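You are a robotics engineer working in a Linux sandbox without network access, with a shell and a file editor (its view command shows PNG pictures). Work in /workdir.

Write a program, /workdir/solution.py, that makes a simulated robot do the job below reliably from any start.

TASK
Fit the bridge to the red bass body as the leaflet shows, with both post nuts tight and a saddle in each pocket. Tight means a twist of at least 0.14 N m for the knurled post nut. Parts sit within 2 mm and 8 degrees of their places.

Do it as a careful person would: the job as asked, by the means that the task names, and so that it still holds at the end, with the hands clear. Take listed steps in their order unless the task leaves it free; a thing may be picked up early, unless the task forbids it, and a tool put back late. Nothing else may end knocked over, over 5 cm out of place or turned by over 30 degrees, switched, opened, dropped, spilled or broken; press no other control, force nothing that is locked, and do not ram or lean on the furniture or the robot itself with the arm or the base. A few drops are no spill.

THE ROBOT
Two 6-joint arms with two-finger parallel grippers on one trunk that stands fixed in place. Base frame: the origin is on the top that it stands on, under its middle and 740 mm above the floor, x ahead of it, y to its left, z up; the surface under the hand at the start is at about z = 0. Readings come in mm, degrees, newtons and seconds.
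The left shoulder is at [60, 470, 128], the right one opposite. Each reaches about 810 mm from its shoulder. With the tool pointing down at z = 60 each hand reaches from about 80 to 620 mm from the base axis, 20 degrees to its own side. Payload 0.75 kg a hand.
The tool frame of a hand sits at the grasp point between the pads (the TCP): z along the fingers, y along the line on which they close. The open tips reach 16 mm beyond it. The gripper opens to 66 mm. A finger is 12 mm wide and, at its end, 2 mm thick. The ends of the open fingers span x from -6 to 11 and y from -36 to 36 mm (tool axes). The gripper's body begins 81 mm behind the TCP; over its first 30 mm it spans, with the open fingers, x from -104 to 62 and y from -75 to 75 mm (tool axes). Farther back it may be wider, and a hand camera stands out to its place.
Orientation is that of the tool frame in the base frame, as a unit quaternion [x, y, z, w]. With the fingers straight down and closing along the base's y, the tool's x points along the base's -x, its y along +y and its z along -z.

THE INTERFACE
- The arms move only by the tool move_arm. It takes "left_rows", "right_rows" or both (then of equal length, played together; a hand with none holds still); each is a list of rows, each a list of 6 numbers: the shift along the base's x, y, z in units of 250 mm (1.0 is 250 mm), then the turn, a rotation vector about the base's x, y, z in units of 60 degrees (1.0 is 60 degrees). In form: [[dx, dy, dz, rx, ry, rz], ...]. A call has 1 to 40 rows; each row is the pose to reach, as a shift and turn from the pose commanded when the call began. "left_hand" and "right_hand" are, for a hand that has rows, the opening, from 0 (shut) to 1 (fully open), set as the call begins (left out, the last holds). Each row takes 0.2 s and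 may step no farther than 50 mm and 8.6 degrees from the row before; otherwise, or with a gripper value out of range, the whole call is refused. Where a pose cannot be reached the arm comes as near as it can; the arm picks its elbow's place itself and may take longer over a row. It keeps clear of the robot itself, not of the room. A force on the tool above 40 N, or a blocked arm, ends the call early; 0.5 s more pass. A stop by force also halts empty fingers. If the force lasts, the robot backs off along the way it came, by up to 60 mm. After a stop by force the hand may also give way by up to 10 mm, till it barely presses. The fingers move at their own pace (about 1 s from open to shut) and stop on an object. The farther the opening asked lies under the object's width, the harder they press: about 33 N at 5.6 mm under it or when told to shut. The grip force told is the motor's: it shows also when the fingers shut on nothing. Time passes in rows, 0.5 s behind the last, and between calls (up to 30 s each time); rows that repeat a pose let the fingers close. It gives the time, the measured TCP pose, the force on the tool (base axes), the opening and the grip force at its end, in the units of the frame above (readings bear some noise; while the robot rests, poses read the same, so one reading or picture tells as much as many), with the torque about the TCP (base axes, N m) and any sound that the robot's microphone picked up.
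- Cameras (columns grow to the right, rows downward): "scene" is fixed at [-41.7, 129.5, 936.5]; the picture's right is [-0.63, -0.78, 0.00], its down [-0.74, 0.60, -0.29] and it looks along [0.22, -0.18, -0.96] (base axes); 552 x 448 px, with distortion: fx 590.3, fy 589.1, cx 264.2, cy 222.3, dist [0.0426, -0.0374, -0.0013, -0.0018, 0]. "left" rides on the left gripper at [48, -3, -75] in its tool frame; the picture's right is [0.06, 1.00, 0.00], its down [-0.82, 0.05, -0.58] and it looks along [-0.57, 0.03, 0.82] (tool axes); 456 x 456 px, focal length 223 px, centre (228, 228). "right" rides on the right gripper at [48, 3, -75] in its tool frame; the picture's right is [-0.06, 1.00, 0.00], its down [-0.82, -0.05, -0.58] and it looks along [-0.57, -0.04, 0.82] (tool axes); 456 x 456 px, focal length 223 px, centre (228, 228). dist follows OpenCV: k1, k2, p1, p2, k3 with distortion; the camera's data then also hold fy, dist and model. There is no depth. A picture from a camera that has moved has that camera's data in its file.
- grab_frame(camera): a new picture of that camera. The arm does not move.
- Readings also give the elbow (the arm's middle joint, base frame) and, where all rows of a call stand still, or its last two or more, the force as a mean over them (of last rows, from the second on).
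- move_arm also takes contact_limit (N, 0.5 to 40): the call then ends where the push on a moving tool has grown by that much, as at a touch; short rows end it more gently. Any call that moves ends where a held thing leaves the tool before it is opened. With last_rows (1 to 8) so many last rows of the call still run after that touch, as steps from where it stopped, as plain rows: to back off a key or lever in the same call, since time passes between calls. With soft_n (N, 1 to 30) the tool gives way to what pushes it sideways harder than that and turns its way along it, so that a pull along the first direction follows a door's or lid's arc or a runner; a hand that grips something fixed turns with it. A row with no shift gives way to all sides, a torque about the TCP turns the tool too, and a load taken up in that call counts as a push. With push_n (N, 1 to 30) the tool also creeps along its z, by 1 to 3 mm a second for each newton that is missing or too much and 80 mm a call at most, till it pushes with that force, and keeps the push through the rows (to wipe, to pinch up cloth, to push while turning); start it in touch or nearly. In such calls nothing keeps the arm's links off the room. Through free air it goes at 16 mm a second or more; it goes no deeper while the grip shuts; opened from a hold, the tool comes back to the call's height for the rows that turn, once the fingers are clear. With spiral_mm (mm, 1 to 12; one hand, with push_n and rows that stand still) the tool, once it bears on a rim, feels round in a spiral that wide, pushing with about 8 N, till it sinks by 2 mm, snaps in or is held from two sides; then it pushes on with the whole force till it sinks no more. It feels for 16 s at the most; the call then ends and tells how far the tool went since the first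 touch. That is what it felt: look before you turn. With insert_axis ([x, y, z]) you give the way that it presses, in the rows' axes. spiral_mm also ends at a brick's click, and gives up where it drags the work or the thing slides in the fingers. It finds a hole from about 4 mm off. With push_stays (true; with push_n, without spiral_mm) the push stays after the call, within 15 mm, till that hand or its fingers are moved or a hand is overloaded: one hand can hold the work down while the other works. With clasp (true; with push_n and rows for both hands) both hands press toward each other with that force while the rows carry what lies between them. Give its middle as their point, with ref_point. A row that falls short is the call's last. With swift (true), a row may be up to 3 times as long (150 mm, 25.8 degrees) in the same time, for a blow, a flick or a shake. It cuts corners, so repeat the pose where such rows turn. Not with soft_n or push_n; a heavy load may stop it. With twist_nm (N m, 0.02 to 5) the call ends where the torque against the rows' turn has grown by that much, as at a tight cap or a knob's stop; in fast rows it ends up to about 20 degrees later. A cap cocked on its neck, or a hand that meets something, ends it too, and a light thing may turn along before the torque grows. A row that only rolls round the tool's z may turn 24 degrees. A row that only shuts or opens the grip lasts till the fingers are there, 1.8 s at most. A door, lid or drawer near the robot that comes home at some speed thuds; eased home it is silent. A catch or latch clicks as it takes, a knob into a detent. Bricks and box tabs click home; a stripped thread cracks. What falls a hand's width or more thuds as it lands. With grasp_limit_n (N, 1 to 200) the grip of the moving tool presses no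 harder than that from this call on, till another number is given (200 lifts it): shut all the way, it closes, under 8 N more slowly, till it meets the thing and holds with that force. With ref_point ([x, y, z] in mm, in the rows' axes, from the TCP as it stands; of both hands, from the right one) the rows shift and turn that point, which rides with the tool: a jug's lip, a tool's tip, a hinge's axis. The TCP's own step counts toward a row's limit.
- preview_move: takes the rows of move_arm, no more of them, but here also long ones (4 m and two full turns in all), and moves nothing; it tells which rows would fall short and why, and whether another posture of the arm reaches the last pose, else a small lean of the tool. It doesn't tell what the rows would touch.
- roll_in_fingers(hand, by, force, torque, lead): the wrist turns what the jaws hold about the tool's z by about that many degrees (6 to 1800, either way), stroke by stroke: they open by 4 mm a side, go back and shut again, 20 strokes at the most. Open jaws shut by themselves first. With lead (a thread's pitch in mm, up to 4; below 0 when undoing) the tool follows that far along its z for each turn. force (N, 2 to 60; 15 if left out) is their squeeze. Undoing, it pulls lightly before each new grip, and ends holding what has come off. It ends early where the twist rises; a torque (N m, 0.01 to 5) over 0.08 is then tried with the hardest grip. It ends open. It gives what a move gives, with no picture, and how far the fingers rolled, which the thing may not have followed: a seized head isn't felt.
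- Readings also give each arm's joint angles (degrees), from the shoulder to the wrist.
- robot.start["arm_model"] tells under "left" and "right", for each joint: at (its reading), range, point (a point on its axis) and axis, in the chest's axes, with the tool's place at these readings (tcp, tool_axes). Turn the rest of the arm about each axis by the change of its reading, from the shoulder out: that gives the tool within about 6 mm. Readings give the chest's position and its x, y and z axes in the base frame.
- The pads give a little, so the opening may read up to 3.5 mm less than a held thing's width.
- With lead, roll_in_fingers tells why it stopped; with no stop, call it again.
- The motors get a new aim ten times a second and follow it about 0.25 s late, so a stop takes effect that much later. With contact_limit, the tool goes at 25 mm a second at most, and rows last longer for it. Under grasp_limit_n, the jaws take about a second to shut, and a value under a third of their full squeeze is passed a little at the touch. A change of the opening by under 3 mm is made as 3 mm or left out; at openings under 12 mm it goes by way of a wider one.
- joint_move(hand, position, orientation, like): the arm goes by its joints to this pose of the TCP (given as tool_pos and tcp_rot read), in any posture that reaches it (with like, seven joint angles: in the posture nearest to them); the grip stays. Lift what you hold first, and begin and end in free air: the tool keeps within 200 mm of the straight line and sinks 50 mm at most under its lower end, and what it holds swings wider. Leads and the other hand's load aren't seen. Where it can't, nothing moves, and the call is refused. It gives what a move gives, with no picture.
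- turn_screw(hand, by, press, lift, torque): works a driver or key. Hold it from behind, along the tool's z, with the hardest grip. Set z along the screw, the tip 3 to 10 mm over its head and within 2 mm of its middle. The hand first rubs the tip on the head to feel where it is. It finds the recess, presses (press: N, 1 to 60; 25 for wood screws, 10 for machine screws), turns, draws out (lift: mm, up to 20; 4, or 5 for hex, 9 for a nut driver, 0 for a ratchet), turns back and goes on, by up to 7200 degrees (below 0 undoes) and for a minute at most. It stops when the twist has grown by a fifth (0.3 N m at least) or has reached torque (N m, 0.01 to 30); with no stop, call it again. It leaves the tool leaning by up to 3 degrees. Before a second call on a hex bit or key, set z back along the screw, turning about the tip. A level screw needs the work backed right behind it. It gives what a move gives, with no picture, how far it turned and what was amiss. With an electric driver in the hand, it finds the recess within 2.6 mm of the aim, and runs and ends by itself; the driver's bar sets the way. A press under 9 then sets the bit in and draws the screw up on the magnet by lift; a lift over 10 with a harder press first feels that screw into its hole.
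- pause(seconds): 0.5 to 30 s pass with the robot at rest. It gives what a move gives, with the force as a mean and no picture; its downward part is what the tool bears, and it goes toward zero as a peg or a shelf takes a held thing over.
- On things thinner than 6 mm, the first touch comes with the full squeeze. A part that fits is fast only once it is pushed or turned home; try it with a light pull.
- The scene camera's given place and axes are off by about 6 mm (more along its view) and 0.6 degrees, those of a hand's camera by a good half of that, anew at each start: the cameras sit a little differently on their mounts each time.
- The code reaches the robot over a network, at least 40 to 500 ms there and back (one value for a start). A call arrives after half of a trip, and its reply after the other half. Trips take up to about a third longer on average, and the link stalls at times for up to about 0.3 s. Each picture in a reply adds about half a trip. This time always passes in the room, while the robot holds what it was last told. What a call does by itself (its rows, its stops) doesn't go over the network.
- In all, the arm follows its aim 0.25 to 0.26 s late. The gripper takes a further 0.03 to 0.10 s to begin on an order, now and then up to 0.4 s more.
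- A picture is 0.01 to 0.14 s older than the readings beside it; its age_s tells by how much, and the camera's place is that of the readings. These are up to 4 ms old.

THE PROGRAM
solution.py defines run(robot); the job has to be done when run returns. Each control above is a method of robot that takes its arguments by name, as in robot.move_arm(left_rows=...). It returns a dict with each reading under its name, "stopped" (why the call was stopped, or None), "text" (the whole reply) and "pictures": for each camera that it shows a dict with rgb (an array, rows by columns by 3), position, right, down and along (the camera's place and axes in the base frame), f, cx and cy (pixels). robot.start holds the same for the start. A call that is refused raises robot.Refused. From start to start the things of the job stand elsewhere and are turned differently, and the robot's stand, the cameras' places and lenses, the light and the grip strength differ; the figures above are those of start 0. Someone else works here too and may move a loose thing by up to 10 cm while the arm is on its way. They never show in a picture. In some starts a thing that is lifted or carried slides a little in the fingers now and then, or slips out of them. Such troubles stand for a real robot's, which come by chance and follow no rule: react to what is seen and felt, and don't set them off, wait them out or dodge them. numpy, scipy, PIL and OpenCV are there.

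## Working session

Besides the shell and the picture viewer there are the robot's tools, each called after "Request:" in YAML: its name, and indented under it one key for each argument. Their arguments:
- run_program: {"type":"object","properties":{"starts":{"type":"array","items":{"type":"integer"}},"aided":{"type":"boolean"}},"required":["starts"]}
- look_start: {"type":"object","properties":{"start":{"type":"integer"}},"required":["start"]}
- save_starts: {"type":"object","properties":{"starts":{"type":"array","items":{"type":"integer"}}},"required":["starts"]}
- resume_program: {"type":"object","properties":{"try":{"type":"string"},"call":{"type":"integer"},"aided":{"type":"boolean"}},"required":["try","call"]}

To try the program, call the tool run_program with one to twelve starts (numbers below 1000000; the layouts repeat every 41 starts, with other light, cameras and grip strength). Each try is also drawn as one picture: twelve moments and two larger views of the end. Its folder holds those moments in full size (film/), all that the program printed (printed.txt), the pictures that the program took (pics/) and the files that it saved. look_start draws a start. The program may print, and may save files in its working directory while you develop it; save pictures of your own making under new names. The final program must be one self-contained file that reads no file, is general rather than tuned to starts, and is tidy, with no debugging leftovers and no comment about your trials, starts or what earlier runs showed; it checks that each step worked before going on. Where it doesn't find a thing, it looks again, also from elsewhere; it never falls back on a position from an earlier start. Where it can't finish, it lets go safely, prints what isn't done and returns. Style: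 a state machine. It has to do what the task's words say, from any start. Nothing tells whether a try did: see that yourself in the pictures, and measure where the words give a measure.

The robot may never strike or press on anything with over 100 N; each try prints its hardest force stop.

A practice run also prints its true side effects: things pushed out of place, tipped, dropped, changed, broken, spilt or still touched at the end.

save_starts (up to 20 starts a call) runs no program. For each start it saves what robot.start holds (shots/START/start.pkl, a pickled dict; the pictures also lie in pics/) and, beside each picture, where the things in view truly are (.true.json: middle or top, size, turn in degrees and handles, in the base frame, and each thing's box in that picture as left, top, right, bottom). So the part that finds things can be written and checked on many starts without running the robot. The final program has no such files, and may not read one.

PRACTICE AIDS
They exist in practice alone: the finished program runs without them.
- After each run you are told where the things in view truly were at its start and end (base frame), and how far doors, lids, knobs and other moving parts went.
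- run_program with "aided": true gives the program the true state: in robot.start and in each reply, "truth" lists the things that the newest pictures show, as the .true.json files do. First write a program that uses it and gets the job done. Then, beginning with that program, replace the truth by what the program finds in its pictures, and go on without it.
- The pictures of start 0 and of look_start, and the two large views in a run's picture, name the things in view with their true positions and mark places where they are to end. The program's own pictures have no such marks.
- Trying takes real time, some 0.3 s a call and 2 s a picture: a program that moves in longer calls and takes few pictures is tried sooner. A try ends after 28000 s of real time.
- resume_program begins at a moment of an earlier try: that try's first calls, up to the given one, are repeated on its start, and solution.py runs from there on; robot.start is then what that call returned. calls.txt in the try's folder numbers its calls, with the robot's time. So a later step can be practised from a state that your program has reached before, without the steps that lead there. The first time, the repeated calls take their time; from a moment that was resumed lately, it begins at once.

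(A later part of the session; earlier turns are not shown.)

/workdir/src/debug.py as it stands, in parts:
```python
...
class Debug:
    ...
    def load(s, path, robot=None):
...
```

View /workdir/start0/pics/000_scene.png

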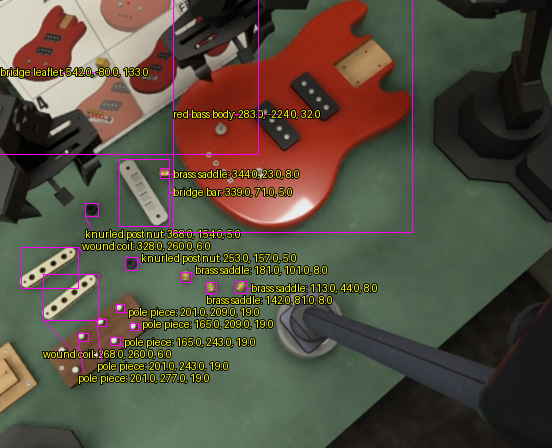

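```bash
cd /workdir && ls runs | tail -12 && grep -n "" runs/029_start28/trace.txt | grep -v "land\b" | cut -c1-220 | sed -n 20,175p
```

```text
026_start34
027_start23
027_start34
028_start23
028_start34
029_start10
029_start13
029_start14
029_start21
029_start28
029_start7
030_start28
20:#37 == approach 0
21:#37 plan bar left 0.0 True [337.75 202.88  17.7    0.    -0.     7.48]
22:#40 measure bar 236 0.95 0.95 [335.38 201.8    0.54   0.27   0.21   7.05] ('TRUE', [343.0, 199.0, 5.0], -83.0, 0)
23:#40 plan bar left 0.1 True [338.38 202.15  18.24  -0.    -0.     7.04]
24:#40 == grasp 0
25:#42 measure bar 219 0.91 0.91 [335.3  201.72   0.86   0.35   0.38   7.2 ] 
27:#44 measure bar 208 0.89 0.89 [335.43 201.77   0.53   0.34   0.36   7.11] 
28:#44 grasp off [ 0.59 -0.18 -0.3   0.07  0.05  0.11]
29:#47 in hand 194 0.88 0.88 change [-0.1   0.07  0.03 -0.09 -0.46  0.08] at [ 3.53  0.07 17.43] width 27.9
30:#47 == fit_bar 0
31:#49 in hand 190 0.86 0.86 change [ 0.01  0.02 -0.05 -0.26 -0.17  0.06] at [ 3.54  0.09 17.37] width 27.9
32:#49 site 89 0.97 [ 0.47 -1.17  1.06 -0.18  0.09 -0.04]
33:#49 part from place [ 0.64  1.13 34.84  0.4  -0.29  0.11] ('TRUE', [384.0, 12.0, 87.0], -90.0, 0)
35:#52 in hand 193 0.87 0.87 change [-0.1   0.03 -0.01 -0.12 -0.21 -0.04] at [ 3.44  0.12 17.36] width 27.9
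36:#52 site 81 1.0 [-0.29  0.35  1.1  -0.21  0.06 -0.04]
37:#52 part from place [ 0.29 -0.77 20.78  0.22 -0.13  0.11] ('TRUE', [383.0, 10.0, 73.0], -90.0, 1)
38:#54 in hand 184 0.83 0.83 change [-0.   -0.02 -0.03 -0.07 -0.11  0.05] at [ 3.44  0.11 17.33] width 27.9
39:#54 site 71 0.97 [ 0.27  0.11  1.31 -0.2  -0.   -0.02]
40:#54 part from place [-0.26  0.24 11.72  0.28  0.07 -0.08] ('TRUE', [383.0, 11.0, 64.0], -90.0, 0)
41:#56 in hand 175 0.79 0.79 change [ 0.12  0.02 -0.19 -0.26  0.56  0.05] at [ 3.56  0.13 17.14] width 27.9
42:#56 site 69 0.96 [ 0.18 -0.01  1.16 -0.22  0.04 -0.01]
43:#56 part from place [ 0.04 -0.08  4.54 -0.04  0.26 -0.06] ('TRUE', [383.0, 10.0, 56.0], -90.0, 1)
47:#60 in hand 182 0.82 0.82 change [-0.05 -0.    0.07  0.08  0.34  0.18] at [ 3.51  0.13 17.21] width 27.9
48:#60 site 87 0.98 [-0.16 -0.04  1.22 -0.18  0.08  0.1 ]
49:#60 part from place [ 1.98  0.03 22.86 -0.15 -0.03 -0.15] ('TRUE', [385.0, 11.0, 75.0], -90.0, 1)
50:#62 in hand 187 0.84 0.84 change [-0.    0.02 -0.01 -0.11  0.19  0.03] at [ 3.5   0.15 17.2 ] width 27.9
51:#62 site 73 0.97 [-0.08 -0.1   1.16 -0.19  0.07 -0.14]
52:#62 part from place [-0.27  0.35 13.57  0.2   0.27 -0.08] ('TRUE', [383.0, 11.0, 66.0], -90.0, 1)
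53:#65 in hand 178 0.81 0.81 change [ 0.15 -0.01 -0.09  0.22  0.54 -0.03] at [ 3.65  0.14 17.11] width 27.9
54:#65 site 69 0.96 [-0.17 -0.3   1.13 -0.26  0.01  0.07]
55:#65 part from place [ 0.15 -0.88  5.97 -0.54  0.31 -0.07] ('TRUE', [383.0, 10.0, 58.0], -90.0, 1)
59:#69 in hand 188 0.85 0.85 change [-0.02  0.01  0.07 -0.08  0.08 -0.03] at [ 3.63  0.15 17.17] width 27.9
60:#69 site 82 0.98 [ 0.27  0.59  1.   -0.21  0.06  0.03]
61:#69 part from place [ 0.02 -0.26 21.6   0.07  0.09 -0.21] ('TRUE', [383.0, 10.0, 74.0], -90.0, 1)
62:#71 in hand 188 0.85 0.85 change [ 0.07 -0.01  0.06  0.    0.31  0.04] at [ 3.7   0.14 17.23] width 27.9
63:#71 site 78 0.99 [-0.22 -0.22  1.13 -0.2   0.04 -0.11]
64:#71 part from place [ 0.43 -0.7  13.66 -0.19  0.19 -0.06] ('TRUE', [383.0, 10.0, 66.0], -90.0, 1)
65:#73 in hand 174 0.79 0.79 change [ 0.09 -0.02 -0.24  0.07  0.64 -0.03] at [ 3.79  0.11 16.99] width 27.9
66:#73 site 70 0.97 [ 0.4  -0.18  1.14 -0.24  0.01  0.16]
67:#73 part from place [-0.18 -0.2   3.63 -0.34  0.28 -0.03] ('TRUE', [383.0, 10.0, 56.0], -90.0, 1)
71:#77 in hand 187 0.85 0.85 change [-0.09  0.02  0.13 -0.12  0.09  0.1 ] at [ 3.7   0.14 17.12] width 27.9
72:#77 site 77 0.96 [-0.84  0.41  1.25 -0.15  0.03 -0.01]
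73:#77 part from place [-0.12 -0.26 18.47  0.26  0.22 -0.03] ('TRUE', [383.0, 11.0, 70.0], -90.0, 1)
74:#79 in hand 184 0.84 0.84 change [ 0.02  0.01  0.03  0.12  0.29 -0.04] at [ 3.72  0.15 17.15] width 27.9
75:#79 site 76 0.99 [ 0.22  0.05  1.3  -0.14  0.05  0.03]
76:#79 part from place [ 0.05  0.16 12.64 -0.1   0.26 -0.07] ('TRUE', [383.0, 11.0, 65.0], -90.0, 1)
77:#81 in hand 178 0.81 0.81 change [ 0.1  -0.02 -0.08 -0.05  0.38  0.03] at [ 3.82  0.13 17.07] width 27.9
78:#81 site 71 0.99 [ 0.17  0.08  1.06 -0.22  0.06 -0.11]
79:#81 part from place [-0.54  0.12  2.14  0.03  0.29 -0.04] ('TRUE', [382.0, 11.0, 54.0], -90.0, 1)
80:#81 == inspect 0
81:#84 site 87 0.98 [-0.08 -0.3   1.31 -0.14  0.09  0.03]
82:#84 fitted bar 200 0.83 0.83 [-0.44  0.03  0.12  0.67  0.06 -0.19] ('TRUE', [382.0, 11.0, 52.0], -90.0, 0)
83:#84 == choose 0
84:#84 == approach 1
85:#84 plan nut left 0.6 True [477.11 231.18  17.7   -0.    -0.   -90.  ]
86:#86 measure nut 70 0.95 0.95 [478.01 232.07  -0.32  -0.13   0.    -0.  ] ('TRUE', [486.0, 228.0, 5.0], 31.0, 0)
87:#86 plan nut left 0.1 True [478.01 231.59  17.38   0.    -0.   -90.  ]
88:#86 == grasp 1
89:#88 measure nut 63 0.86 0.86 [478.25 231.48  -0.74  -0.21  -0.    -0.  ] 
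92:#91 measure nut 50 0.68 0.68 [478.24 231.73  -0.26  -0.1    0.05   0.  ] 
93:#91 grasp off [-0.37 -0.23  0.14 -0.04  0.1  -0.01]
94:#94 in hand 36 0.71 0.71 change [-0.46  0.13  1.1  -0.01 -1.02  0.  ] at [-0.3   0.13 18.93] width 17.1
95:#94 == start_nut 1
96:#97 in hand 47 0.92 0.92 change [-0.28  0.03  0.12  0.04 -0.74  0.  ] at [-0.58  0.15 19.05] width 17.1
97:#97 site 93 0.92 [ 1.12 -0.62  0.71 -0.29  0.18 -0.24]
98:#97 part from place [   0.51   -0.35   26.45    1.63   -3.24 -152.25] ('TRUE', [434.0, 10.0, 89.0], -121.0, 4)
104:#104 in hand 49 1.0 1.0 change [-1.78  0.02 -0.64 -0.24 -1.88 -0.01] at [-2.36  0.17 18.41] width 16.7
105:#104 site 88 0.99 [-1.25  2.5   0.8  -0.07  0.04  0.36]
106:#104 part from place [   0.46   -0.42   11.8    -0.31    0.63 -152.37] ('TRUE', [433.0, 12.0, 75.0], -75.0, 1)
107:#105 pressed [ 0.75  0.51 13.02 -2.42 -2.02  0.15]
108:   #107 move_arm {} stopped: stopped in row 11 (left hand): the force on the tool passed its limit at 40 N (the readings are from after the stop); the commanded pose is now the measured one | 
109:Setback: the left arm: stopped in row 11 (left hand): the force on the tool passed its limit at 40 N (the readings are from after the stop); the commanded pose is now the measured one
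110:#107 == recover 1
111:#110 == choose 1
112:#110 == screw 1
113:#113 site 105 0.83 [-0.11 -0.5   0.52  0.05  0.22  0.13]
116:#115 centre [ 0.16  0.4   0.52 -0.24 -0.06 -0.02] ('TRUE', [432.0, 13.0, 68.0], -64.0, 0)
117:   #117 move_arm {'twist_nm': 0.1} stopped: None | 
118:#118 == screw 1
119:#121 site 95 0.85 [-0.42  0.22  0.77 -0.1  -0.02  0.05]
122:#123 centre [ 0.36 -0.03 -1.36 -0.07  0.15 -0.09] ('TRUE', [431.0, 13.0, 67.0], -40.0, 0)
123:   #125 move_arm {'twist_nm': 0.1} stopped: None | 
124:#126 == screw 1
125:#129 site 79 0.81 [-0.34  0.25  1.04 -0.1   0.04  0.14]
128:#131 centre [ 0.68 -0.22  0.92  0.05  0.16 -0.25] ('TRUE', [431.0, 13.0, 66.0], -21.0, 0)
129:   #133 move_arm {'twist_nm': 0.1} stopped: None | 
130:#134 == screw 1
131:#137 site 100 0.85 [ 0.28 -0.18  0.7  -0.09  0.11 -0.12]
134:#139 centre [-0.57 -0.26 -0.56  0.04 -0.05 -0.13] ('TRUE', [431.0, 13.0, 65.0], 6.0, 0)
135:   #141 move_arm {'twist_nm': 0.1} stopped: None | 
136:#142 == screw 1
137:#145 site 101 0.88 [-0.    0.08  0.54  0.05  0.22 -0.32]
146:#153 centre [-0.25 -0.99 -0.99  0.12  0.12  0.15] ('TRUE', [431.0, 13.0, 64.0], 35.0, 0)
147:   #155 move_arm {'twist_nm': 0.1} stopped: stopped in row 15 (left hand): the torque grew by the amount asked; the commanded pose is now the measured one | 
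148:#156 == tighten 1
149:#159 site 125 0.91 [-0.65  0.48  1.07 -0.31  0.13  0.47]
155:#164 centre [ 0.17 -1.46 -1.67  0.08 -0.14 -0.02] ('TRUE', [431.0, 13.0, 63.0], -99.0, 0)
156:#194 tight 0.014 [ 0.    0.02  0.04  0.   -0.    0.02 -0.01 -0.    0.05  0.06 -0.02  0.01  0.02 -0.02  0.    0.04  0.05  0.02  0.01  0.01  0.03  0.02  0.02  0.03] [0.04] 0.1 ('TRUE', [431.0, 13.0, 63.0], -170.0, 0)
157:#194 == screw 1
158:#197 site 103 0.93 [ 1.27 -0.73  1.27 -0.35 -0.39 -0.04]
162:#200 centre [ 0.13  0.2  -0.23  0.17 -0.02  0.14] ('TRUE', [431.0, 13.0, 63.0], -170.0, 0)
163:   #202 move_arm {'twist_nm': 0.1} stopped: None | 
164:#203 == screw 1
165:#206 site 109 0.92 [-0.19  0.16  1.2  -0.29 -0.2  -0.05]
168:#208 centre [ 0.6   0.48  0.33  0.   -0.01 -0.02] ('TRUE', [431.0, 14.0, 62.0], -144.0, 0)
169:   #210 move_arm {'twist_nm': 0.1} stopped: stopped in row 31 (left hand): the torque grew by the amount asked; the commanded pose is now the measured one | 
170:#211 == tighten 1
171:#214 site 100 0.84 [-1.81  1.22  1.33 -0.34  0.02  0.15]
177:#219 centre [ 0.2  -1.55 -0.94 -0.05  0.08  0.28] ('TRUE', [430.0, 14.0, 62.0], -69.0, 0)
178:#248 tight 0.003 [0.14 0.19 0.18 0.18 0.09 0.14 0.05 0.05 0.01 0.05 0.13 0.09 0.18 0.13 0.11 0.1  0.07 0.03 0.   0.01 0.05 0.09 0.16] [0.04 0.18] 0.1 ('TRUE', [430.0, 14.0, 62.0], -70.0, 0)
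179:#249 == choose 1
180:#249 == approach 2
181:#249 plan nut left 10.9 False [54.8  97.27 17.22 -3.14 11.72 29.89]
182:#251 measure nut 54 0.81 0.81 [50.6  94.25  0.01  0.05  0.03  0.  ] ('TRUE', [57.0, 94.0, 5.0], -72.0, 0)
183:#251 plan nut left 10.2 False [55.98 97.35 17.23 -3.14 11.72 29.89]
184:#253 measure nut 58 0.79 0.79 [50.32 94.26 -0.13  0.1   0.05  0.  ] ('TRUE', [57.0, 94.0, 5.0], -72.0, 0)
185:#253 plan nut left 10.2 False [55.7  97.36 17.09 -3.14 11.72 29.89]
186:#255 measure nut 57 0.79 0.79 [50.34 93.98  0.05  0.1   0.14 -0.  ] ('TRUE', [57.0, 94.0, 5.0], -72.0, 0)
187:#255 plan nut left 10.2 False [55.72 97.07 17.28 -3.14 11.72 29.89]
188:#255 == grasp 2
189:#257 measure nut 50 0.69 0.69 [50.67 94.48 -1.11  0.05  0.08 -0.  ] 
194:   #262 move_arm {} stopped: stopped in row 5 (left hand): the force on the tool passed its limit at 40 N (the readings are from after the stop); the commanded pose is now the measured one | 
195:Setback: the left arm: stopped in row 5 (left hand): the force on the tool passed its limit at 40 N (the readings are from after the stop); the commanded pose is now the measured one
196:#262 == recover 2
197:#264 == choose 2
198:#264 == examine 2
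199:#267 tight route 18.6 20
200:#270 tight route 4.1 20
201:#273 judge [(0.9, 0, 0, 3), (0.89, 0, 0, 3), (0.88, 0, 0, 3), (0.88, 0, 0, 3), (0.47, 90, 0, 5), (0.44, 90, 0, 4), (0.41, 90, 0, 5)] [50.46 93.64 -0.57  0.07  0.11  6.88] ('TRUE', [57.0, 93.0, 5.0], -71.0, 0)
202:#273 == approach 2
203:#273 plan nut left 13.4 False [52.9  99.35 16.65 -7.   10.6  66.62]
204:#275 measure nut 64 0.93 0.93 [50.81 93.65 -1.19  0.18  0.21  6.88] ('TRUE', [57.0, 93.0, 5.0], -71.0, 0)
205:#275 plan nut left 12.3 False [53.26 99.35 16.03 -7.   10.6  66.62]
206:#275 == grasp 2
207:#277 measure nut 58 0.82 0.82 [50.52 93.68 -0.33 -0.04  0.2   6.88] 
209:#279 measure nut 51 0.72 0.72 [50.39 93.88 -0.49  0.07  0.25  6.88] 
210:#279 grasp off [ 0.42 -0.27  0.76 -0.54 -0.28 -0.11]
211:#282 in hand 40 0.85 0.85 change [-0.32  0.08  0.16  0.21 -0.14  0.05] at [ 2.49  0.08 19.07] width 16.7
212:#282 == set_down 2
213:#282 spot 0.5 [100. 100.   0.]
214:#284 in hand 35 0.76 0.76 change [-0.01  0.02  0.03  0.32 -0.17  0.07] at [ 2.48  0.1  19.09] width 16.7
215:#288 == approach 2
216:#288 plan nut left 0.1 True [100.49 100.34  17.7   -0.    -0.    60.09]
217:#290 measure nut 66 0.89 0.89 [100.4   99.93  -0.3    0.04   0.04   0.09] ('TRUE', [107.0, 99.0, 5.0], -76.0, 0)
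218:#290 plan nut left 0.0 True [100.65 100.36  17.4    0.     0.    60.09]
219:#290 == grasp 2
220:#292 measure nut 67 0.91 0.91 [100.72 100.01  -0.24   0.15   0.06   0.09] 
222:#294 measure nut 61 0.84 0.84 [100.63  99.96  -0.07  -0.01   0.06   0.09] 
223:#294 grasp off [ 0.79  0.07  0.18  0.1   0.04 -0.04]
224:#297 in hand 46 0.94 0.94 change [-0.72  0.1   0.67  0.41 -0.55  0.  ] at [ 0.58  0.1  18.55] width 16.7
225:#297 == start_nut 2
226:#299 in hand 42 0.88 0.88 change [-0.08  0.01  0.24 -0.16 -0.06 -0.  ] at [ 0.51  0.12 18.8 ] width 16.7
227:#299 site 74 0.81 [ 0.83  0.12  0.38  0.06 -0.36  0.06]
228:#299 part from place [-1.7  -1.71 28.71  0.75 -0.28 47.66] ('TRUE', [329.0, 11.0, 91.0], -27.0, 1)
232:#304 in hand 41 0.85 0.85 change [ 0.38  0.01  0.07 -0.17  0.01 -0.  ] at [ 0.89  0.13 18.87] width 16.7
233:#304 site 59 0.75 [-0.12  0.42  0.47  0.1  -0.26 -0.05]
```

```bash
cd /workdir && for s in 7 10 13 14 21 28; do echo "== $s"; grep -E "pressed|turned|tight |Setback|stopped: [^N]" runs/029_start$s/trace.txt | cut -c1-330; done; cat dev/x7.py
```

```text
== 7
#98 pressed [-0.42 -0.72  4.31  0.03  0.03 -0.15]
#100 turned [-0.22 -1.61  4.01] pulled [-1.4   0.01  0.21 -0.26  0.51  0.01] 16.7
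   #144 move_arm {'twist_nm': 0.1} stopped: stopped in row 24 (right hand): the torque grew by the amount asked; the commanded pose is now the measured one | 
#173 tight 0.042 [ 0.23  0.15  0.12  0.09  0.08 -0.01  0.05  0.14  0.13  0.21  0.16  0.19  0.14  0.12  0.05  0.02  0.08  0.09] [0.19] 0.1 ('TRUE', [431.0, -140.0, 62.0], 61.0, 0)
#199 tight route 4.3 16.3
#206 pressed [-0.07 -0.1   4.4  -0.07  0.11  0.16]
#208 turned [ 0.03 -0.1   4.1 ] pulled [-0.11 -0.08  6.39  0.01  0.01  0.18] 16.7
#211 pressed [-0.39 -0.39  4.02 -0.12  0.19  0.2 ]
#213 turned [-0.88 -0.3   2.92] pulled [-1.72 -0.99  0.3  -0.49  0.37  0.1 ] 16.3
   #258 move_arm {'twist_nm': 0.1} stopped: stopped in row 19 (right hand): the torque grew by the amount asked; the commanded pose is now the measured one | 
#287 tight -0.012 [0.08 0.04 0.08 0.15 0.21 0.17 0.25 0.27 0.29 0.26 0.19 0.18 0.13 0.06 0.05 0.19 0.25] [0.27] 0.1 ('TRUE', [329.0, -141.0, 62.0], -133.0, 0)
#306 pressed [ 0.47  0.3   0.98  0.13 -0.15  0.16]
#328 pressed [ 0.39 -0.21  0.18  0.29 -0.16  0.06]
#367 pressed [ 0.32  0.1  -0.68  0.12  0.06 -0.1 ]
#408 pressed [-0.   -0.35  0.66 -0.01 -0.11 -0.17]
== 10
#87 pressed [ 1.89  1.73  6.17  0.38 -0.5  -0.15]
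#89 turned [1.62 0.72 6.11] pulled [-0.28  0.37  3.42  0.13  0.19  0.15] 16.4
#92 pressed [-1.81  0.43  5.07  0.04 -0.08  0.1 ]
#94 turned [-1.91  0.51  3.55] pulled [-3.65  0.66  0.28 -0.14  0.92  0.06] 16.4
   #138 move_arm {'twist_nm': 0.1} stopped: stopped in row 21 (right hand): the torque grew by the amount asked; the commanded pose is now the measured one | 
#167 tight 0.019 [0.13 0.04 0.12 0.2  0.17 0.23 0.2  0.18 0.19 0.13 0.05 0.04 0.09 0.12 0.2  0.22 0.18] [0.2] 0.1 ('TRUE', [377.0, -288.0, 62.0], 2.0, 0)
#186 pressed [-0.5  -0.17  4.48  0.02 -0.19 -0.37]
#188 turned [-0.29 -0.17  3.88] pulled [-3.19 -1.53  0.39 -0.45  1.07  0.15] 16.4
   #232 move_arm {'twist_nm': 0.1} stopped: stopped in row 19 (right hand): the torque grew by the amount asked; the commanded pose is now the measured one | 
#263 tight 0.028 [0.19 0.17 0.15 0.1  0.08 0.07 0.08 0.03 0.14 0.19 0.25 0.17 0.22 0.14 0.13 0.03 0.01 0.03 0.02 0.16] [0.21] 0.0 ('TRUE', [273.0, -292.0, 62.0], -4.0, 0)
#284 pressed [ 0.44  0.23  0.23 -0.07 -0.11 -0.16]
#305 pressed [ 0.94  0.07 -1.32 -0.11 -0.01 -0.12]
#328 pressed [ 0.16 -0.15 -1.11 -0.03  0.04 -0.2 ]
Setback: the saddle does not show clearly in the fingers
#375 pressed [ 0.07 -0.06  1.57  0.28 -0.34 -0.01]
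== 13
Setback: the body is not where it was
Setback: the body is not where it was
Setback: the body is not where it was
Setback: the body is not where it was
Setback: the body is not where it was
Setback: the body is not where it was
== 14
#119 pressed [ 0.34 -0.39  3.2  -0.09 -0.01 -0.14]
#121 turned [ 0.25 -0.68  2.4 ] pulled [-0.9   0.02  0.39 -0.37  0.45  0.11] 16.6
   #166 move_arm {'twist_nm': 0.1} stopped: stopped in row 18 (right hand): the torque grew by the amount asked; the commanded pose is now the measured one | 
Setback: the body is not where it was
   #217 move_arm {'twist_nm': 0.1} stopped: stopped in row 3 (right hand): the torque grew by the amount asked; the commanded pose is now the measured one | 
#244 tight 0.023 [0.16 0.17 0.1  0.08 0.12 0.06 0.1  0.14 0.21 0.25 0.21 0.16 0.18 0.08 0.11] [0.22] 0.1 ('TRUE', [431.0, -90.0, 62.0], 10.0, 0)
#280 pressed [ 0.38  0.    4.   -0.03  0.2   0.14]
#282 turned [-0.32  0.28  2.98] pulled [-1.03 -0.78  0.37 -0.82  0.43  0.01] 16.4
   #325 move_arm {'twist_nm': 0.1} stopped: stopped in row 19 (right hand): the torque grew by the amount asked; the commanded pose is now the measured one | 
#350 tight -0.021 [0.14 0.07 0.14 0.15 0.2  0.16 0.21 0.31 0.28 0.27 0.2  0.15 0.12 0.1 ] [0.29] 0.0 ('TRUE', [330.0, -91.0, 62.0], -158.0, 0)
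#375 pressed [ 1.24  0.55  2.05  0.21 -0.31  0.08]
#379 pressed [ 0.83  1.34  3.13  0.4  -0.3   0.03]
#383 pressed [ 0.53  0.29  1.56  0.21 -0.13 -0.03]
#423 pressed [ 0.39  0.32  1.94  0.2   0.03 -0.18]
#464 pressed [ 0.34  0.    0.33  0.01 -0.08 -0.12]
#506 pressed [ 0.91  0.11  2.05  0.32 -0.17  0.08]
== 21
#72 pressed [-1.08 -0.17  4.13 -0.05  0.07 -0.11]
#74 turned [-1.37 -1.07  3.23] pulled [-2.    0.7   0.21 -0.38  0.34  0.36] 16.6
   #118 move_arm {'twist_nm': 0.1} stopped: stopped in row 23 (right hand): the torque grew by the amount asked; the commanded pose is now the measured one | 
#149 tight 0.026 [0.08 0.05 0.03 0.02 0.1  0.12 0.15 0.16 0.16 0.1  0.08 0.05 0.08 0.02 0.07 0.11 0.14 0.15 0.23] [0.17] 0.1 ('TRUE', [430.0, -240.0, 62.0], 30.0, 0)
#183 pressed [ 1.62  0.3   5.36  0.12  0.02 -0.06]
#185 turned [-0.88 -0.9   4.47] pulled [-4.5  -2.41  0.52 -0.71  1.18 -0.1 ] 16.6
   #236 move_arm {'twist_nm': 0.1} stopped: stopped in row 21 (right hand): the torque grew by the amount asked; the commanded pose is now the measured one | 
#262 tight -0.022 [0.17 0.15 0.21 0.15 0.07 0.04 0.12 0.15 0.28 0.3  0.28 0.29 0.23 0.19 0.15] [0.29] 0.1 ('TRUE', [323.0, -244.0, 62.0], -145.0, 0)
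#282 pressed [ 1.69  0.13  2.07  0.19 -0.35  0.17]
#288 pressed [ 0.78  0.24  2.17  0.2  -0.27 -0.18]
#294 pressed [ 0.47 -0.21  0.65  0.01 -0.02 -0.15]
#317 pressed [ 1.4   0.31  2.11  0.2  -0.19  0.01]
#322 pressed [ 3.39  1.34  3.7   0.33 -0.64  0.18]
#328 pressed [ 3.    1.52  3.44  0.45 -0.76 -0.13]
#333 pressed [ 0.41 -0.33 -0.74  0.03 -0.04  0.01]
#357 pressed [ 0.48 -0.5   0.02 -0.03 -0.06 -0.07]
#379 pressed [-0.16  0.41 -0.63 -0.01 -0.1  -0.01]
== 28
#105 pressed [ 0.75  0.51 13.02 -2.42 -2.02  0.15]
   #107 move_arm {} stopped: stopped in row 11 (left hand): the force on the tool passed its limit at 40 N (the readings are from after the stop); the commanded pose is now the measured one | 
Setback: the left arm: stopped in row 11 (left hand): the force on the tool passed its limit at 40 N (the readings are from after the stop); the commanded pose is now the measured one
   #155 move_arm {'twist_nm': 0.1} stopped: stopped in row 15 (left hand): the torque grew by the amount asked; the commanded pose is now the measured one | 
#194 tight 0.014 [ 0.    0.02  0.04  0.   -0.    0.02 -0.01 -0.    0.05  0.06 -0.02  0.01  0.02 -0.02  0.    0.04  0.05  0.02  0.01  0.01  0.03  0.02  0.02  0.03] [0.04] 0.1 ('TRUE', [431.0, 13.0, 63.0], -170.0, 0)
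   #210 move_arm {'twist_nm': 0.1} stopped: stopped in row 31 (left hand): the torque grew by the amount asked; the commanded pose is now the measured one | 
#248 tight 0.003 [0.14 0.19 0.18 0.18 0.09 0.14 0.05 0.05 0.01 0.05 0.13 0.09 0.18 0.13 0.11 0.1  0.07 0.03 0.   0.01 0.05 0.09 0.16] [0.04 0.18] 0.1 ('TRUE', [430.0, 14.0, 62.0], -70.0, 0)
   #262 move_arm {} stopped: stopped in row 5 (left hand): the force on the tool passed its limit at 40 N (the readings are from after the stop); the commanded pose is now the measured one | 
Setback: the left arm: stopped in row 5 (left hand): the force on the tool passed its limit at 40 N (the readings are from after the stop); the commanded pose is now the measured one
#267 tight route 18.6 20
#270 tight route 4.1 20
#305 pressed [-0.26  0.05  5.4  -0.03 -0.13 -0.02]
#307 turned [-0.8  -0.26  4.89] pulled [-1.02  1.48  2.18  1.67  0.63 -0.09] 16.7
   #353 move_arm {'twist_nm': 0.1} stopped: stopped in row 20 (left hand): the torque grew by the amount asked; the commanded pose is now the measured one | 
#392 tight 0.017 [ 0.05  0.07  0.03  0.02  0.09  0.11  0.18  0.15  0.12  0.09  0.05  0.04  0.02  0.    0.06  0.09  0.13  0.12  0.15  0.14  0.07  0.08  0.03 -0.  ] [0.15] 0.0 ('TRUE', [325.0, 21.0, 62.0], -29.0, 0)
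#426 tight 0.052 [-0.01  0.   -0.02  0.06  0.04  0.07  0.08  0.08  0.09  0.05  0.02  0.   -0.03  0.01  0.03  0.1   0.13  0.1   0.1   0.08  0.06 -0.02 -0.03  0.05] [0.15 0.11] 0.0 ('TRUE', [325.0, 21.0, 62.0], -31.0, 0)
#461 tight 0.05 [ 0.05  0.03  0.02 -0.    0.06  0.13  0.08  0.19  0.12  0.05  0.14 -0.    0.02 -0.02  0.05  0.14  0.14  0.15  0.12  0.11  0.02  0.03 -0.01 -0.01] [0.15 0.11 0.14] 0.1 ('TRUE', [325.0, 21.0, 62.0], -33.0, 0)
#492 tight 0.024 [0.15 0.1  0.04 0.06 0.12 0.12 0.2  0.17 0.17 0.18 0.07 0.11 0.05 0.01 0.06 0.11 0.15 0.12 0.13] [0.15 0.11 0.14 0.18] 0.0 ('TRUE', [325.0, 21.0, 62.0], -34.0, 0)
#512 pressed [-0.38  1.11  1.51 -0.18  0.03  0.06]
Setback: the saddle is not as it was
#542 pressed [ 0.54  0.21  0.46 -0.13 -0.    0.18]
#567 pressed [ 0.02  0.2   1.35 -0.36 -0.19 -0.01]
#599 pressed [ 0.17  0.04  0.87 -0.11 -0.36  0.13]
def run(robot):
    import traceback
    robot = DBG.begin(robot); job = DBG.resume('029_start28', 493, robot); arm = job.fitter; DBG.quiet = True
    def yaw():
        arm.look(); T = [t for t in robot.log[-1][2]['truth'] if 'nut' in t['name']]
        return min(T, key=lambda t: norm(np.array(t['centre']) - arm.tool[:3, 3]))['yaw']
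    try:
        job.slot = job.slots[2]
        job.get_round_nut(-150, 2.2, 2.2); print('yaw', yaw())
        for step in (1.5, 4, 10, 20):
            for thr in (0.14, 0.17, 0.2, 0.24, 0.3):
                if arm.rolled > 90:
                    arm.set_fingers(NUT_OPENING); job.get_round_nut(-150, 2.2, 2.2)
                arm.set_fingers(0); a = arm.rolled
                st = arm.roll(arm.rolled + 60, step, twist_nm=thr)
                print('step', step, 'thr', thr, bool(st), round(arm.rolled - a), 'yaw', yaw())
                if not st: break
        arm.set_fingers(NUT_OPENING); job.get_round_nut(0, 2.2, 2.2)
        r = arm.take(robot.roll_in_fingers(hand=arm.side, by=200, force=60, torque=0.3, lead=1.0))
        print([l for l in r['text'].split('\n') if not l.startswith(('left_', 'right_', 'chest'))], yaw())
    except Exception: traceback.print_exc()
    DBG.end()
```

```bash
cd /workdir && cat > tmp/f1.py <<'E'
import pickle,re,numpy as np,sys
np.set_printoptions(precision=1,suppress=True,linewidth=200)
for s in (7,10,14,21,28):
    d='runs/029_start%d/'%s
    st,log,looks=pickle.load(open(d+'log.pkl','rb'))
    state=''
    for l in open(d+'trace.txt'):
        m=re.match(r'#(\d+) (.*)',l)
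        if not m: continue
        n=int(m.group(1)); t=m.group(2)
        if t.startswith('=='): state=t[3:]
        if t.startswith(('pressed','turned')) or (t.startswith('part from place') and 'fit_bar' in state):
            k=n-1
            if t.startswith('turned'): k=n-2
            while log[k][0]!='move_arm': k-=1
            side='left' if 'left_rows' in log[k][1] else 'right'
            print(s,state,n,t[:62],'F',np.array(log[k][2][side+'_wrist_force']))
E
python3 tmp/f1.py
```

```text
7 fit_bar 0 66 part from place [-1.15 -0.8  33.75 -0.09  0.11  0.11] ('TRUE', F [-0.3  0.4 -3.4]
7 fit_bar 0 71 part from place [ 0.29  0.35 20.85 -0.09 -0.06 -0.04] ('TRUE', F [-2.1 -2.7 -3.7]
7 fit_bar 0 73 part from place [-0.    0.09 15.5   0.36 -0.4  -0.07] ('TRUE', F [-1.1 -2.  -0.6]
7 fit_bar 0 76 part from place [ 0.27  0.19  0.04  0.01 -0.21 -0.01] ('TRUE', F [ 0.1  0.6 -1. ]
7 start_nut 1 98 pressed [-0.42 -0.72  4.31  0.03  0.03 -0.15] F [-3.8 -3.3 -0.9]
7 start_nut 1 100 turned [-0.22 -1.61  4.01] pulled [-1.4   0.01  0.21 -0.26  0. F [-0.3 -0.5  0.8]
7 start_nut 2 206 pressed [-0.07 -0.1   4.4  -0.07  0.11  0.16] F [-1.1 -0.2 -0.1]
7 start_nut 2 208 turned [ 0.03 -0.1   4.1 ] pulled [-0.11 -0.08  6.39  0.01  0. F [-1.1 -2.6 -0.9]
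7 start_nut 2 211 pressed [-0.39 -0.39  4.02 -0.12  0.19  0.2 ] F [ 0.2  0.4 -0.1]
7 start_nut 2 213 turned [-0.88 -0.3   2.92] pulled [-1.72 -0.99  0.3  -0.49  0. F [-0.4 -0.7 -4.4]
7 fit_saddle 3 306 pressed [ 0.47  0.3   0.98  0.13 -0.15  0.16] F [4.6 4.  1.2]
7 fit_saddle 4 328 pressed [ 0.39 -0.21  0.18  0.29 -0.16  0.06] F [-2.3 -2.8 -3.1]
7 fit_saddle 5 367 pressed [ 0.32  0.1  -0.68  0.12  0.06 -0.1 ] F [-0.3 -0.8  0.3]
7 fit_saddle 6 408 pressed [-0.   -0.35  0.66 -0.01 -0.11 -0.17] F [-2.2 -3.7 -3.3]
10 fit_bar 0 59 part from place [ -0.42  -0.26  33.77   0.35  -0.42 179.83] (' F [ 3.3  2.1 -3.5]
10 fit_bar 0 62 part from place [  0.93   0.28  21.08   0.13   0.4  179.95] (' F [-0.8 -0.4 -2.5]
10 fit_bar 0 64 part from place [ -0.4   -0.4   11.93   0.11   0.16 179.95] (' F [-2.7 -1.  -2.2]
10 fit_bar 0 66 part from place [  -0.17    0.13   -0.18   -0.06   -0.27 -179. F [ 0.2 -0.2  0.3]
10 start_nut 1 87 pressed [ 1.89  1.73  6.17  0.38 -0.5  -0.15] F [-2.7 -0.6 -0.7]
10 start_nut 1 89 turned [1.62 0.72 6.11] pulled [-0.28  0.37  3.42  0.13  0.19  F [1.  0.9 1.4]
10 start_nut 1 92 pressed [-1.81  0.43  5.07  0.04 -0.08  0.1 ] F [-1.9 -0.5  0. ]
10 start_nut 1 94 turned [-1.91  0.51  3.55] pulled [-3.65  0.66  0.28 -0.14  0. F [-7.4 -4.  -2.2]
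10 start_nut 2 186 pressed [-0.5  -0.17  4.48  0.02 -0.19 -0.37] F [-2.5 -2.9 -0.8]
10 start_nut 2 188 turned [-0.29 -0.17  3.88] pulled [-3.19 -1.53  0.39 -0.45  1. F [-0.9 -0.7 -4.5]
10 fit_saddle 3 284 pressed [ 0.44  0.23  0.23 -0.07 -0.11 -0.16] F [3.1 2.5 0. ]
10 fit_saddle 4 305 pressed [ 0.94  0.07 -1.32 -0.11 -0.01 -0.12] F [-0.4  0.3 -0.8]
10 fit_saddle 5 328 pressed [ 0.16 -0.15 -1.11 -0.03  0.04 -0.2 ] F [-1.1 -1.9 -1.8]
10 fit_saddle 6 375 pressed [ 0.07 -0.06  1.57  0.28 -0.34 -0.01] F [2.5 0.7 3.3]
14 fit_bar 0 68 part from place [-1.82 -0.47 30.   -0.67  0.3   0.11] ('TRUE', F [-3.3 -3.2 -5.9]
14 fit_bar 0 73 part from place [ 0.22 -0.59 21.9  -0.44 -0.1  -0.  ] ('TRUE', F [-2.2 -2.9 -2.7]
14 fit_bar 0 75 part from place [ 0.22  0.01 15.45  0.03  0.36  0.14] ('TRUE', F [-1.3 -2.3 -0.5]
14 fit_bar 0 77 part from place [-0.27  0.08  0.42  0.03  0.51  0.06] ('TRUE', F [-2.  -1.9 -1.5]
14 start_nut 1 119 pressed [ 0.34 -0.39  3.2  -0.09 -0.01 -0.14] F [ 0.8  0.3 -1.8]
14 start_nut 1 121 turned [ 0.25 -0.68  2.4 ] pulled [-0.9   0.02  0.39 -0.37  0. F [8.5 7.7 3.1]
14 start_nut 2 280 pressed [ 0.38  0.    4.   -0.03  0.2   0.14] F [ 1.2  1.5 -0.4]
14 start_nut 2 282 turned [-0.32  0.28  2.98] pulled [-1.03 -0.78  0.37 -0.82  0. F [ 0.6  0.1 -5.5]
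14 fit_saddle 3 375 pressed [ 1.24  0.55  2.05  0.21 -0.31  0.08] F [0.  0.4 0.3]
14 fit_saddle 3 379 pressed [ 0.83  1.34  3.13  0.4  -0.3   0.03] F [-0.3 -0.2 -0.5]
14 fit_saddle 3 383 pressed [ 0.53  0.29  1.56  0.21 -0.13 -0.03] F [ 0.4  1.1 -1. ]
14 fit_saddle 4 423 pressed [ 0.39  0.32  1.94  0.2   0.03 -0.18] F [-3.8 -3.9  0.1]
14 fit_saddle 5 464 pressed [ 0.34  0.    0.33  0.01 -0.08 -0.12] F [-1.8 -2.  -0.7]
14 fit_saddle 6 506 pressed [ 0.91  0.11  2.05  0.32 -0.17  0.08] F [ 0.6 -0.8 -0.6]
21 fit_bar 0 44 part from place [   0.08    0.63   34.81    0.3     0.29 -179. F [ 1.5  1.  -2.4]
21 fit_bar 0 48 part from place [ -0.28  -0.35  21.18   0.36   0.45 179.78] (' F [ 3.   2.6 -1.7]
21 fit_bar 0 50 part from place [  0.55  -0.02  14.58  -0.42   0.1  179.94] (' F [-1.7 -0.3 -2.6]
21 fit_bar 0 52 part from place [   0.34   -0.34   -0.18    0.46   -0.19 -179. F [ 1.4  1.4 -3.3]
21 start_nut 1 72 pressed [-1.08 -0.17  4.13 -0.05  0.07 -0.11] F [-1.6 -1.7 -0.7]
21 start_nut 1 74 turned [-1.37 -1.07  3.23] pulled [-2.    0.7   0.21 -0.38  0. F [-4.9 -3.4 -3.6]
21 start_nut 2 183 pressed [ 1.62  0.3   5.36  0.12  0.02 -0.06] F [-0.7 -1.1 -2.2]
21 start_nut 2 185 turned [-0.88 -0.9   4.47] pulled [-4.5  -2.41  0.52 -0.71  1. F [0.4 0.5 4.2]
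21 fit_saddle 3 282 pressed [ 1.69  0.13  2.07  0.19 -0.35  0.17] F [-2.6 -1.4 -0.5]
21 fit_saddle 3 288 pressed [ 0.78  0.24  2.17  0.2  -0.27 -0.18] F [0.9 1.1 0.1]
21 fit_saddle 3 294 pressed [ 0.47 -0.21  0.65  0.01 -0.02 -0.15] F [-2.9 -2.3 -0.6]
21 fit_saddle 4 317 pressed [ 1.4   0.31  2.11  0.2  -0.19  0.01] F [2.8 1.3 1.2]
21 fit_saddle 4 322 pressed [ 3.39  1.34  3.7   0.33 -0.64  0.18] F [3.2 2.2 5.3]
21 fit_saddle 4 328 pressed [ 3.    1.52  3.44  0.45 -0.76 -0.13] F [5.8 4.9 4.4]
21 fit_saddle 4 333 pressed [ 0.41 -0.33 -0.74  0.03 -0.04  0.01] F [1.9 1.4 0.1]
21 fit_saddle 5 357 pressed [ 0.48 -0.5   0.02 -0.03 -0.06 -0.07] F [-3.7 -2.9 -1.6]
21 fit_saddle 6 379 pressed [-0.16  0.41 -0.63 -0.01 -0.1  -0.01] F [-3.2 -2.  -0.4]
28 fit_bar 0 49 part from place [ 0.64  1.13 34.84  0.4  -0.29  0.11] ('TRUE', F [ 4.3 -6.1  0.6]
28 fit_bar 0 52 part from place [ 0.29 -0.77 20.78  0.22 -0.13  0.11] ('TRUE', F [-1.6  1.8 -4.4]
28 fit_bar 0 54 part from place [-0.26  0.24 11.72  0.28  0.07 -0.08] ('TRUE', F [-2.6  3.5 -4.8]
28 fit_bar 0 56 part from place [ 0.04 -0.08  4.54 -0.04  0.26 -0.06] ('TRUE', F [-6.3  7.3 -3. ]
28 fit_bar 0 60 part from place [ 1.98  0.03 22.86 -0.15 -0.03 -0.15] ('TRUE', F [ 0.9 -1.8 -3. ]
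28 fit_bar 0 62 part from place [-0.27  0.35 13.57  0.2   0.27 -0.08] ('TRUE', F [-5.3  7.7 -4.8]
28 fit_bar 0 65 part from place [ 0.15 -0.88  5.97 -0.54  0.31 -0.07] ('TRUE', F [-3.4  3.8 -1.3]
28 fit_bar 0 69 part from place [ 0.02 -0.26 21.6   0.07  0.09 -0.21] ('TRUE', F [-5.6  6.4 -4.8]
28 fit_bar 0 71 part from place [ 0.43 -0.7  13.66 -0.19  0.19 -0.06] ('TRUE', F [ 0.  -0.7 -2.3]
28 fit_bar 0 73 part from place [-0.18 -0.2   3.63 -0.34  0.28 -0.03] ('TRUE', F [-8.   9.2 -3.9]
28 fit_bar 0 77 part from place [-0.12 -0.26 18.47  0.26  0.22 -0.03] ('TRUE', F [ 3.4 -5.2 -2.2]
28 fit_bar 0 79 part from place [ 0.05  0.16 12.64 -0.1   0.26 -0.07] ('TRUE', F [ 3.7 -6.2 -1.1]
28 fit_bar 0 81 part from place [-0.54  0.12  2.14  0.03  0.29 -0.04] ('TRUE', F [-4.9  8.1 -4.3]
28 start_nut 1 105 pressed [ 0.75  0.51 13.02 -2.42 -2.02  0.15] F [-0.9 -0.2  1.8]
28 start_nut 2 305 pressed [-0.26  0.05  5.4  -0.03 -0.13 -0.02] F [-1.   1.6 -3.4]
28 start_nut 2 307 turned [-0.8  -0.26  4.89] pulled [-1.02  1.48  2.18  1.67  0. F [ 3.8 -6.   1.6]
28 fit_saddle 3 512 pressed [-0.38  1.11  1.51 -0.18  0.03  0.06] F [ 7.7 -9.2  3.5]
28 fit_saddle 4 542 pressed [ 0.54  0.21  0.46 -0.13 -0.    0.18] F [ 7.  -9.2 -1.1]
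28 fit_saddle 5 567 pressed [ 0.02  0.2   1.35 -0.36 -0.19 -0.01] F [ 4.8 -6.2  2. ]
28 fit_saddle 6 599 pressed [ 0.17  0.04  0.87 -0.11 -0.36  0.13] F [-1.1  1.1 -2.4]
```

```bash
cd /workdir && sed -n 186,196p runs/029_start28/trace.txt | cut -c1-200; grep -n -B8 -A8 "Setback: the saddle is not" runs/029_start28/trace.txt | cut -c1-200;  grep -n -B6 -A3 "Setback" runs/029_start14/trace.txt | cut -c1-200; grep -n -B3 -A1 "Setback" runs/029_start13/trace.txt | cut -c1-200 | head -30
```

```text
#255 measure nut 57 0.79 0.79 [50.34 93.98  0.05  0.1   0.14 -0.  ] ('TRUE', [57.0, 94.0, 5.0], -72.0, 0)
#255 plan nut left 10.2 False [55.72 97.07 17.28 -3.14 11.72 29.89]
#255 == grasp 2
#257 measure nut 50 0.69 0.69 [50.67 94.48 -1.11  0.05  0.08 -0.  ] 
#258   land [-5.49  8.49  8.89 -1.01 -0.8  -0.04]
#259   land [-5.59  8.06  8.88 -1.39 -0.89  0.39]
#260   land [-5.75  8.1   8.81 -1.52 -0.93  0.52]
#261   land [-5.64  7.86  8.77 -1.67 -1.11  0.24]
   #262 move_arm {} stopped: stopped in row 5 (left hand): the force on the tool passed its limit at 40 N (the readings are from after the stop); the commanded pose is now the measured one | 
Setback: the left arm: stopped in row 5 (left hand): the force on the tool passed its limit at 40 N (the readings are from after the stop); the commanded pose is now the measured one
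#262 == recover 2
322-#513 in hand 37 0.95 0.95 change [-0.62  0.06  0.13 -0.18 -1.38  0.51] at [ 1.89  0.06 20.6 ] width 10.8
323-#513 == inspect 3
324-#516 site 159 0.92 [-0.17  0.32  1.31 -0.4   0.04 -0.01]
325-#516 fitted saddle 70 1.0 1.0 [-0.07 -0.11 -1.37  0.06  0.16  0.56] ('TRUE', [403.0, 20.0, 60.0], 91.0, 0)
326-#516 == choose 3
327-#516 == approach 4
328-#516 plan saddle left 0.0 True [223.34 208.41  21.1    0.     0.     0.  ]
329-#518 measure saddle 36 0.95 0.45 [221.66 207.61   0.35  -0.09   0.09 -15.37] ('TRUE', [229.0, 206.0, 8.0], -106.0, 0)
330:Setback: the saddle is not as it was
331-#518 == recover 4
332-#520 == choose 4
333-#520 == approach 4
334-#520 plan saddle left 0.2 True [450.95 281.88  21.1    0.     0.     0.  ]
335-#522 measure saddle 90 1.0 1.0 [448.92 281.36  -0.1   -0.02  -0.23   3.44] ('TRUE', [457.0, 278.0, 8.0], 93.0, 0)
336-#522 plan saddle left 0.2 True [451.38 281.51  21.     0.     0.     3.44]
337-#524 measure saddle 90 1.0 1.0 [448.55 281.32  -0.05   0.01  -0.28   3.11] ('TRUE', [457.0, 278.0, 8.0], 93.0, 0)
338-#524 plan saddle left 0.2 True [451.01 281.45  21.05   0.     0.     3.11]
138-#163   land [-0.22 -0.39 -3.29  0.07 -0.04  0.08]
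139-#164   land [ 0.91 -1.27 -0.31  0.21  0.25 -0.13]
140-#164 centre [ 0.91 -1.27 -0.31  0.21  0.25 -0.13] ('TRUE', [432.0, -90.0, 62.0], 175.0, 0)
141-   #166 move_arm {'twist_nm': 0.1} stopped: stopped in row 18 (right hand): the torque grew by the amount asked; the commanded pose is now the measured one | 
142-#167 == tighten 1
143-#170 site 40 0.53 [-0.46 -0.8   0.07  0.14  0.03  0.35]
144:Setback: the body is not where it was
145-#170 == recover 1
146-#172 == survey 1
147-#180 fingers right 80 0.73 [ 0.7  -0.03 -0.62]
80-#88   land [ 0.28  0.57  0.33 -0.09  0.27  0.26]
81-#89 in hand 40 0.85 0.85 change [-0.2  -0.06  0.46 -0.03  0.05 -0.  ] at [-0.58 -0.16 19.67] width 16.6
82-#89 site 27 0.69 [-0.07 -0.33 -0.45  0.02  0.01  0.52]
83:Setback: the body is not where it was
84-#89 == recover 1
--
115-#131   land [-0.08 -0.25  1.4   0.14  0.02  0.07]
116-#132 in hand 40 0.85 0.85 change [-0.14 -0.    0.34  0.04 -0.01  0.  ] at [-0.69 -0.16 20.04] width 16.6
117-#132 site 31 0.84 [-0.08 -0.19 -0.47  0.    0.02  0.12]
118:Setback: the body is not where it was
119-#132 == recover 1
--
149-#174   land [-0.31  0.33  0.7  -0.05 -0.12 -0.01]
150-#175 in hand 39 0.83 0.83 change [-0.2  -0.02  0.46  0.08 -0.07  0.  ] at [-0.8  -0.16 20.13] width 16.6
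151-#175 site 25 0.68 [-0.03 -0.46 -0.5   0.01  0.02  0.2 ]
152:Setback: the body is not where it was
153-#175 == recover 1
--
184-#216   land [-0.4   0.4  -0.25  0.08 -0.09  0.02]
185-#217 in hand 39 0.81 0.81 change [-0.02  0.04  0.08  0.27  0.45  0.  ] at [ 0.89 -0.11 19.32] width 16.6
186-#217 site 32 0.84 [-0.23  0.07  0.27  0.06  0.02 -0.32]
187:Setback: the body is not where it was
188-#217 == recover 1
--
218-#258   land [ 0.34 -0.37  0.78  0.01  0.01 -0.06]
219-#259 in hand 37 0.79 0.79 change [-0.1  -0.06  0.31 -0.06  0.4   0.  ] at [-0.33 -0.16 19.32] width 16.6
220-#259 site 31 0.84 [-0.25 -0.29 -0.04  0.02  0.01  0.12]
221:Setback: the body is not where it was
222-#259 == recover 1
--
```

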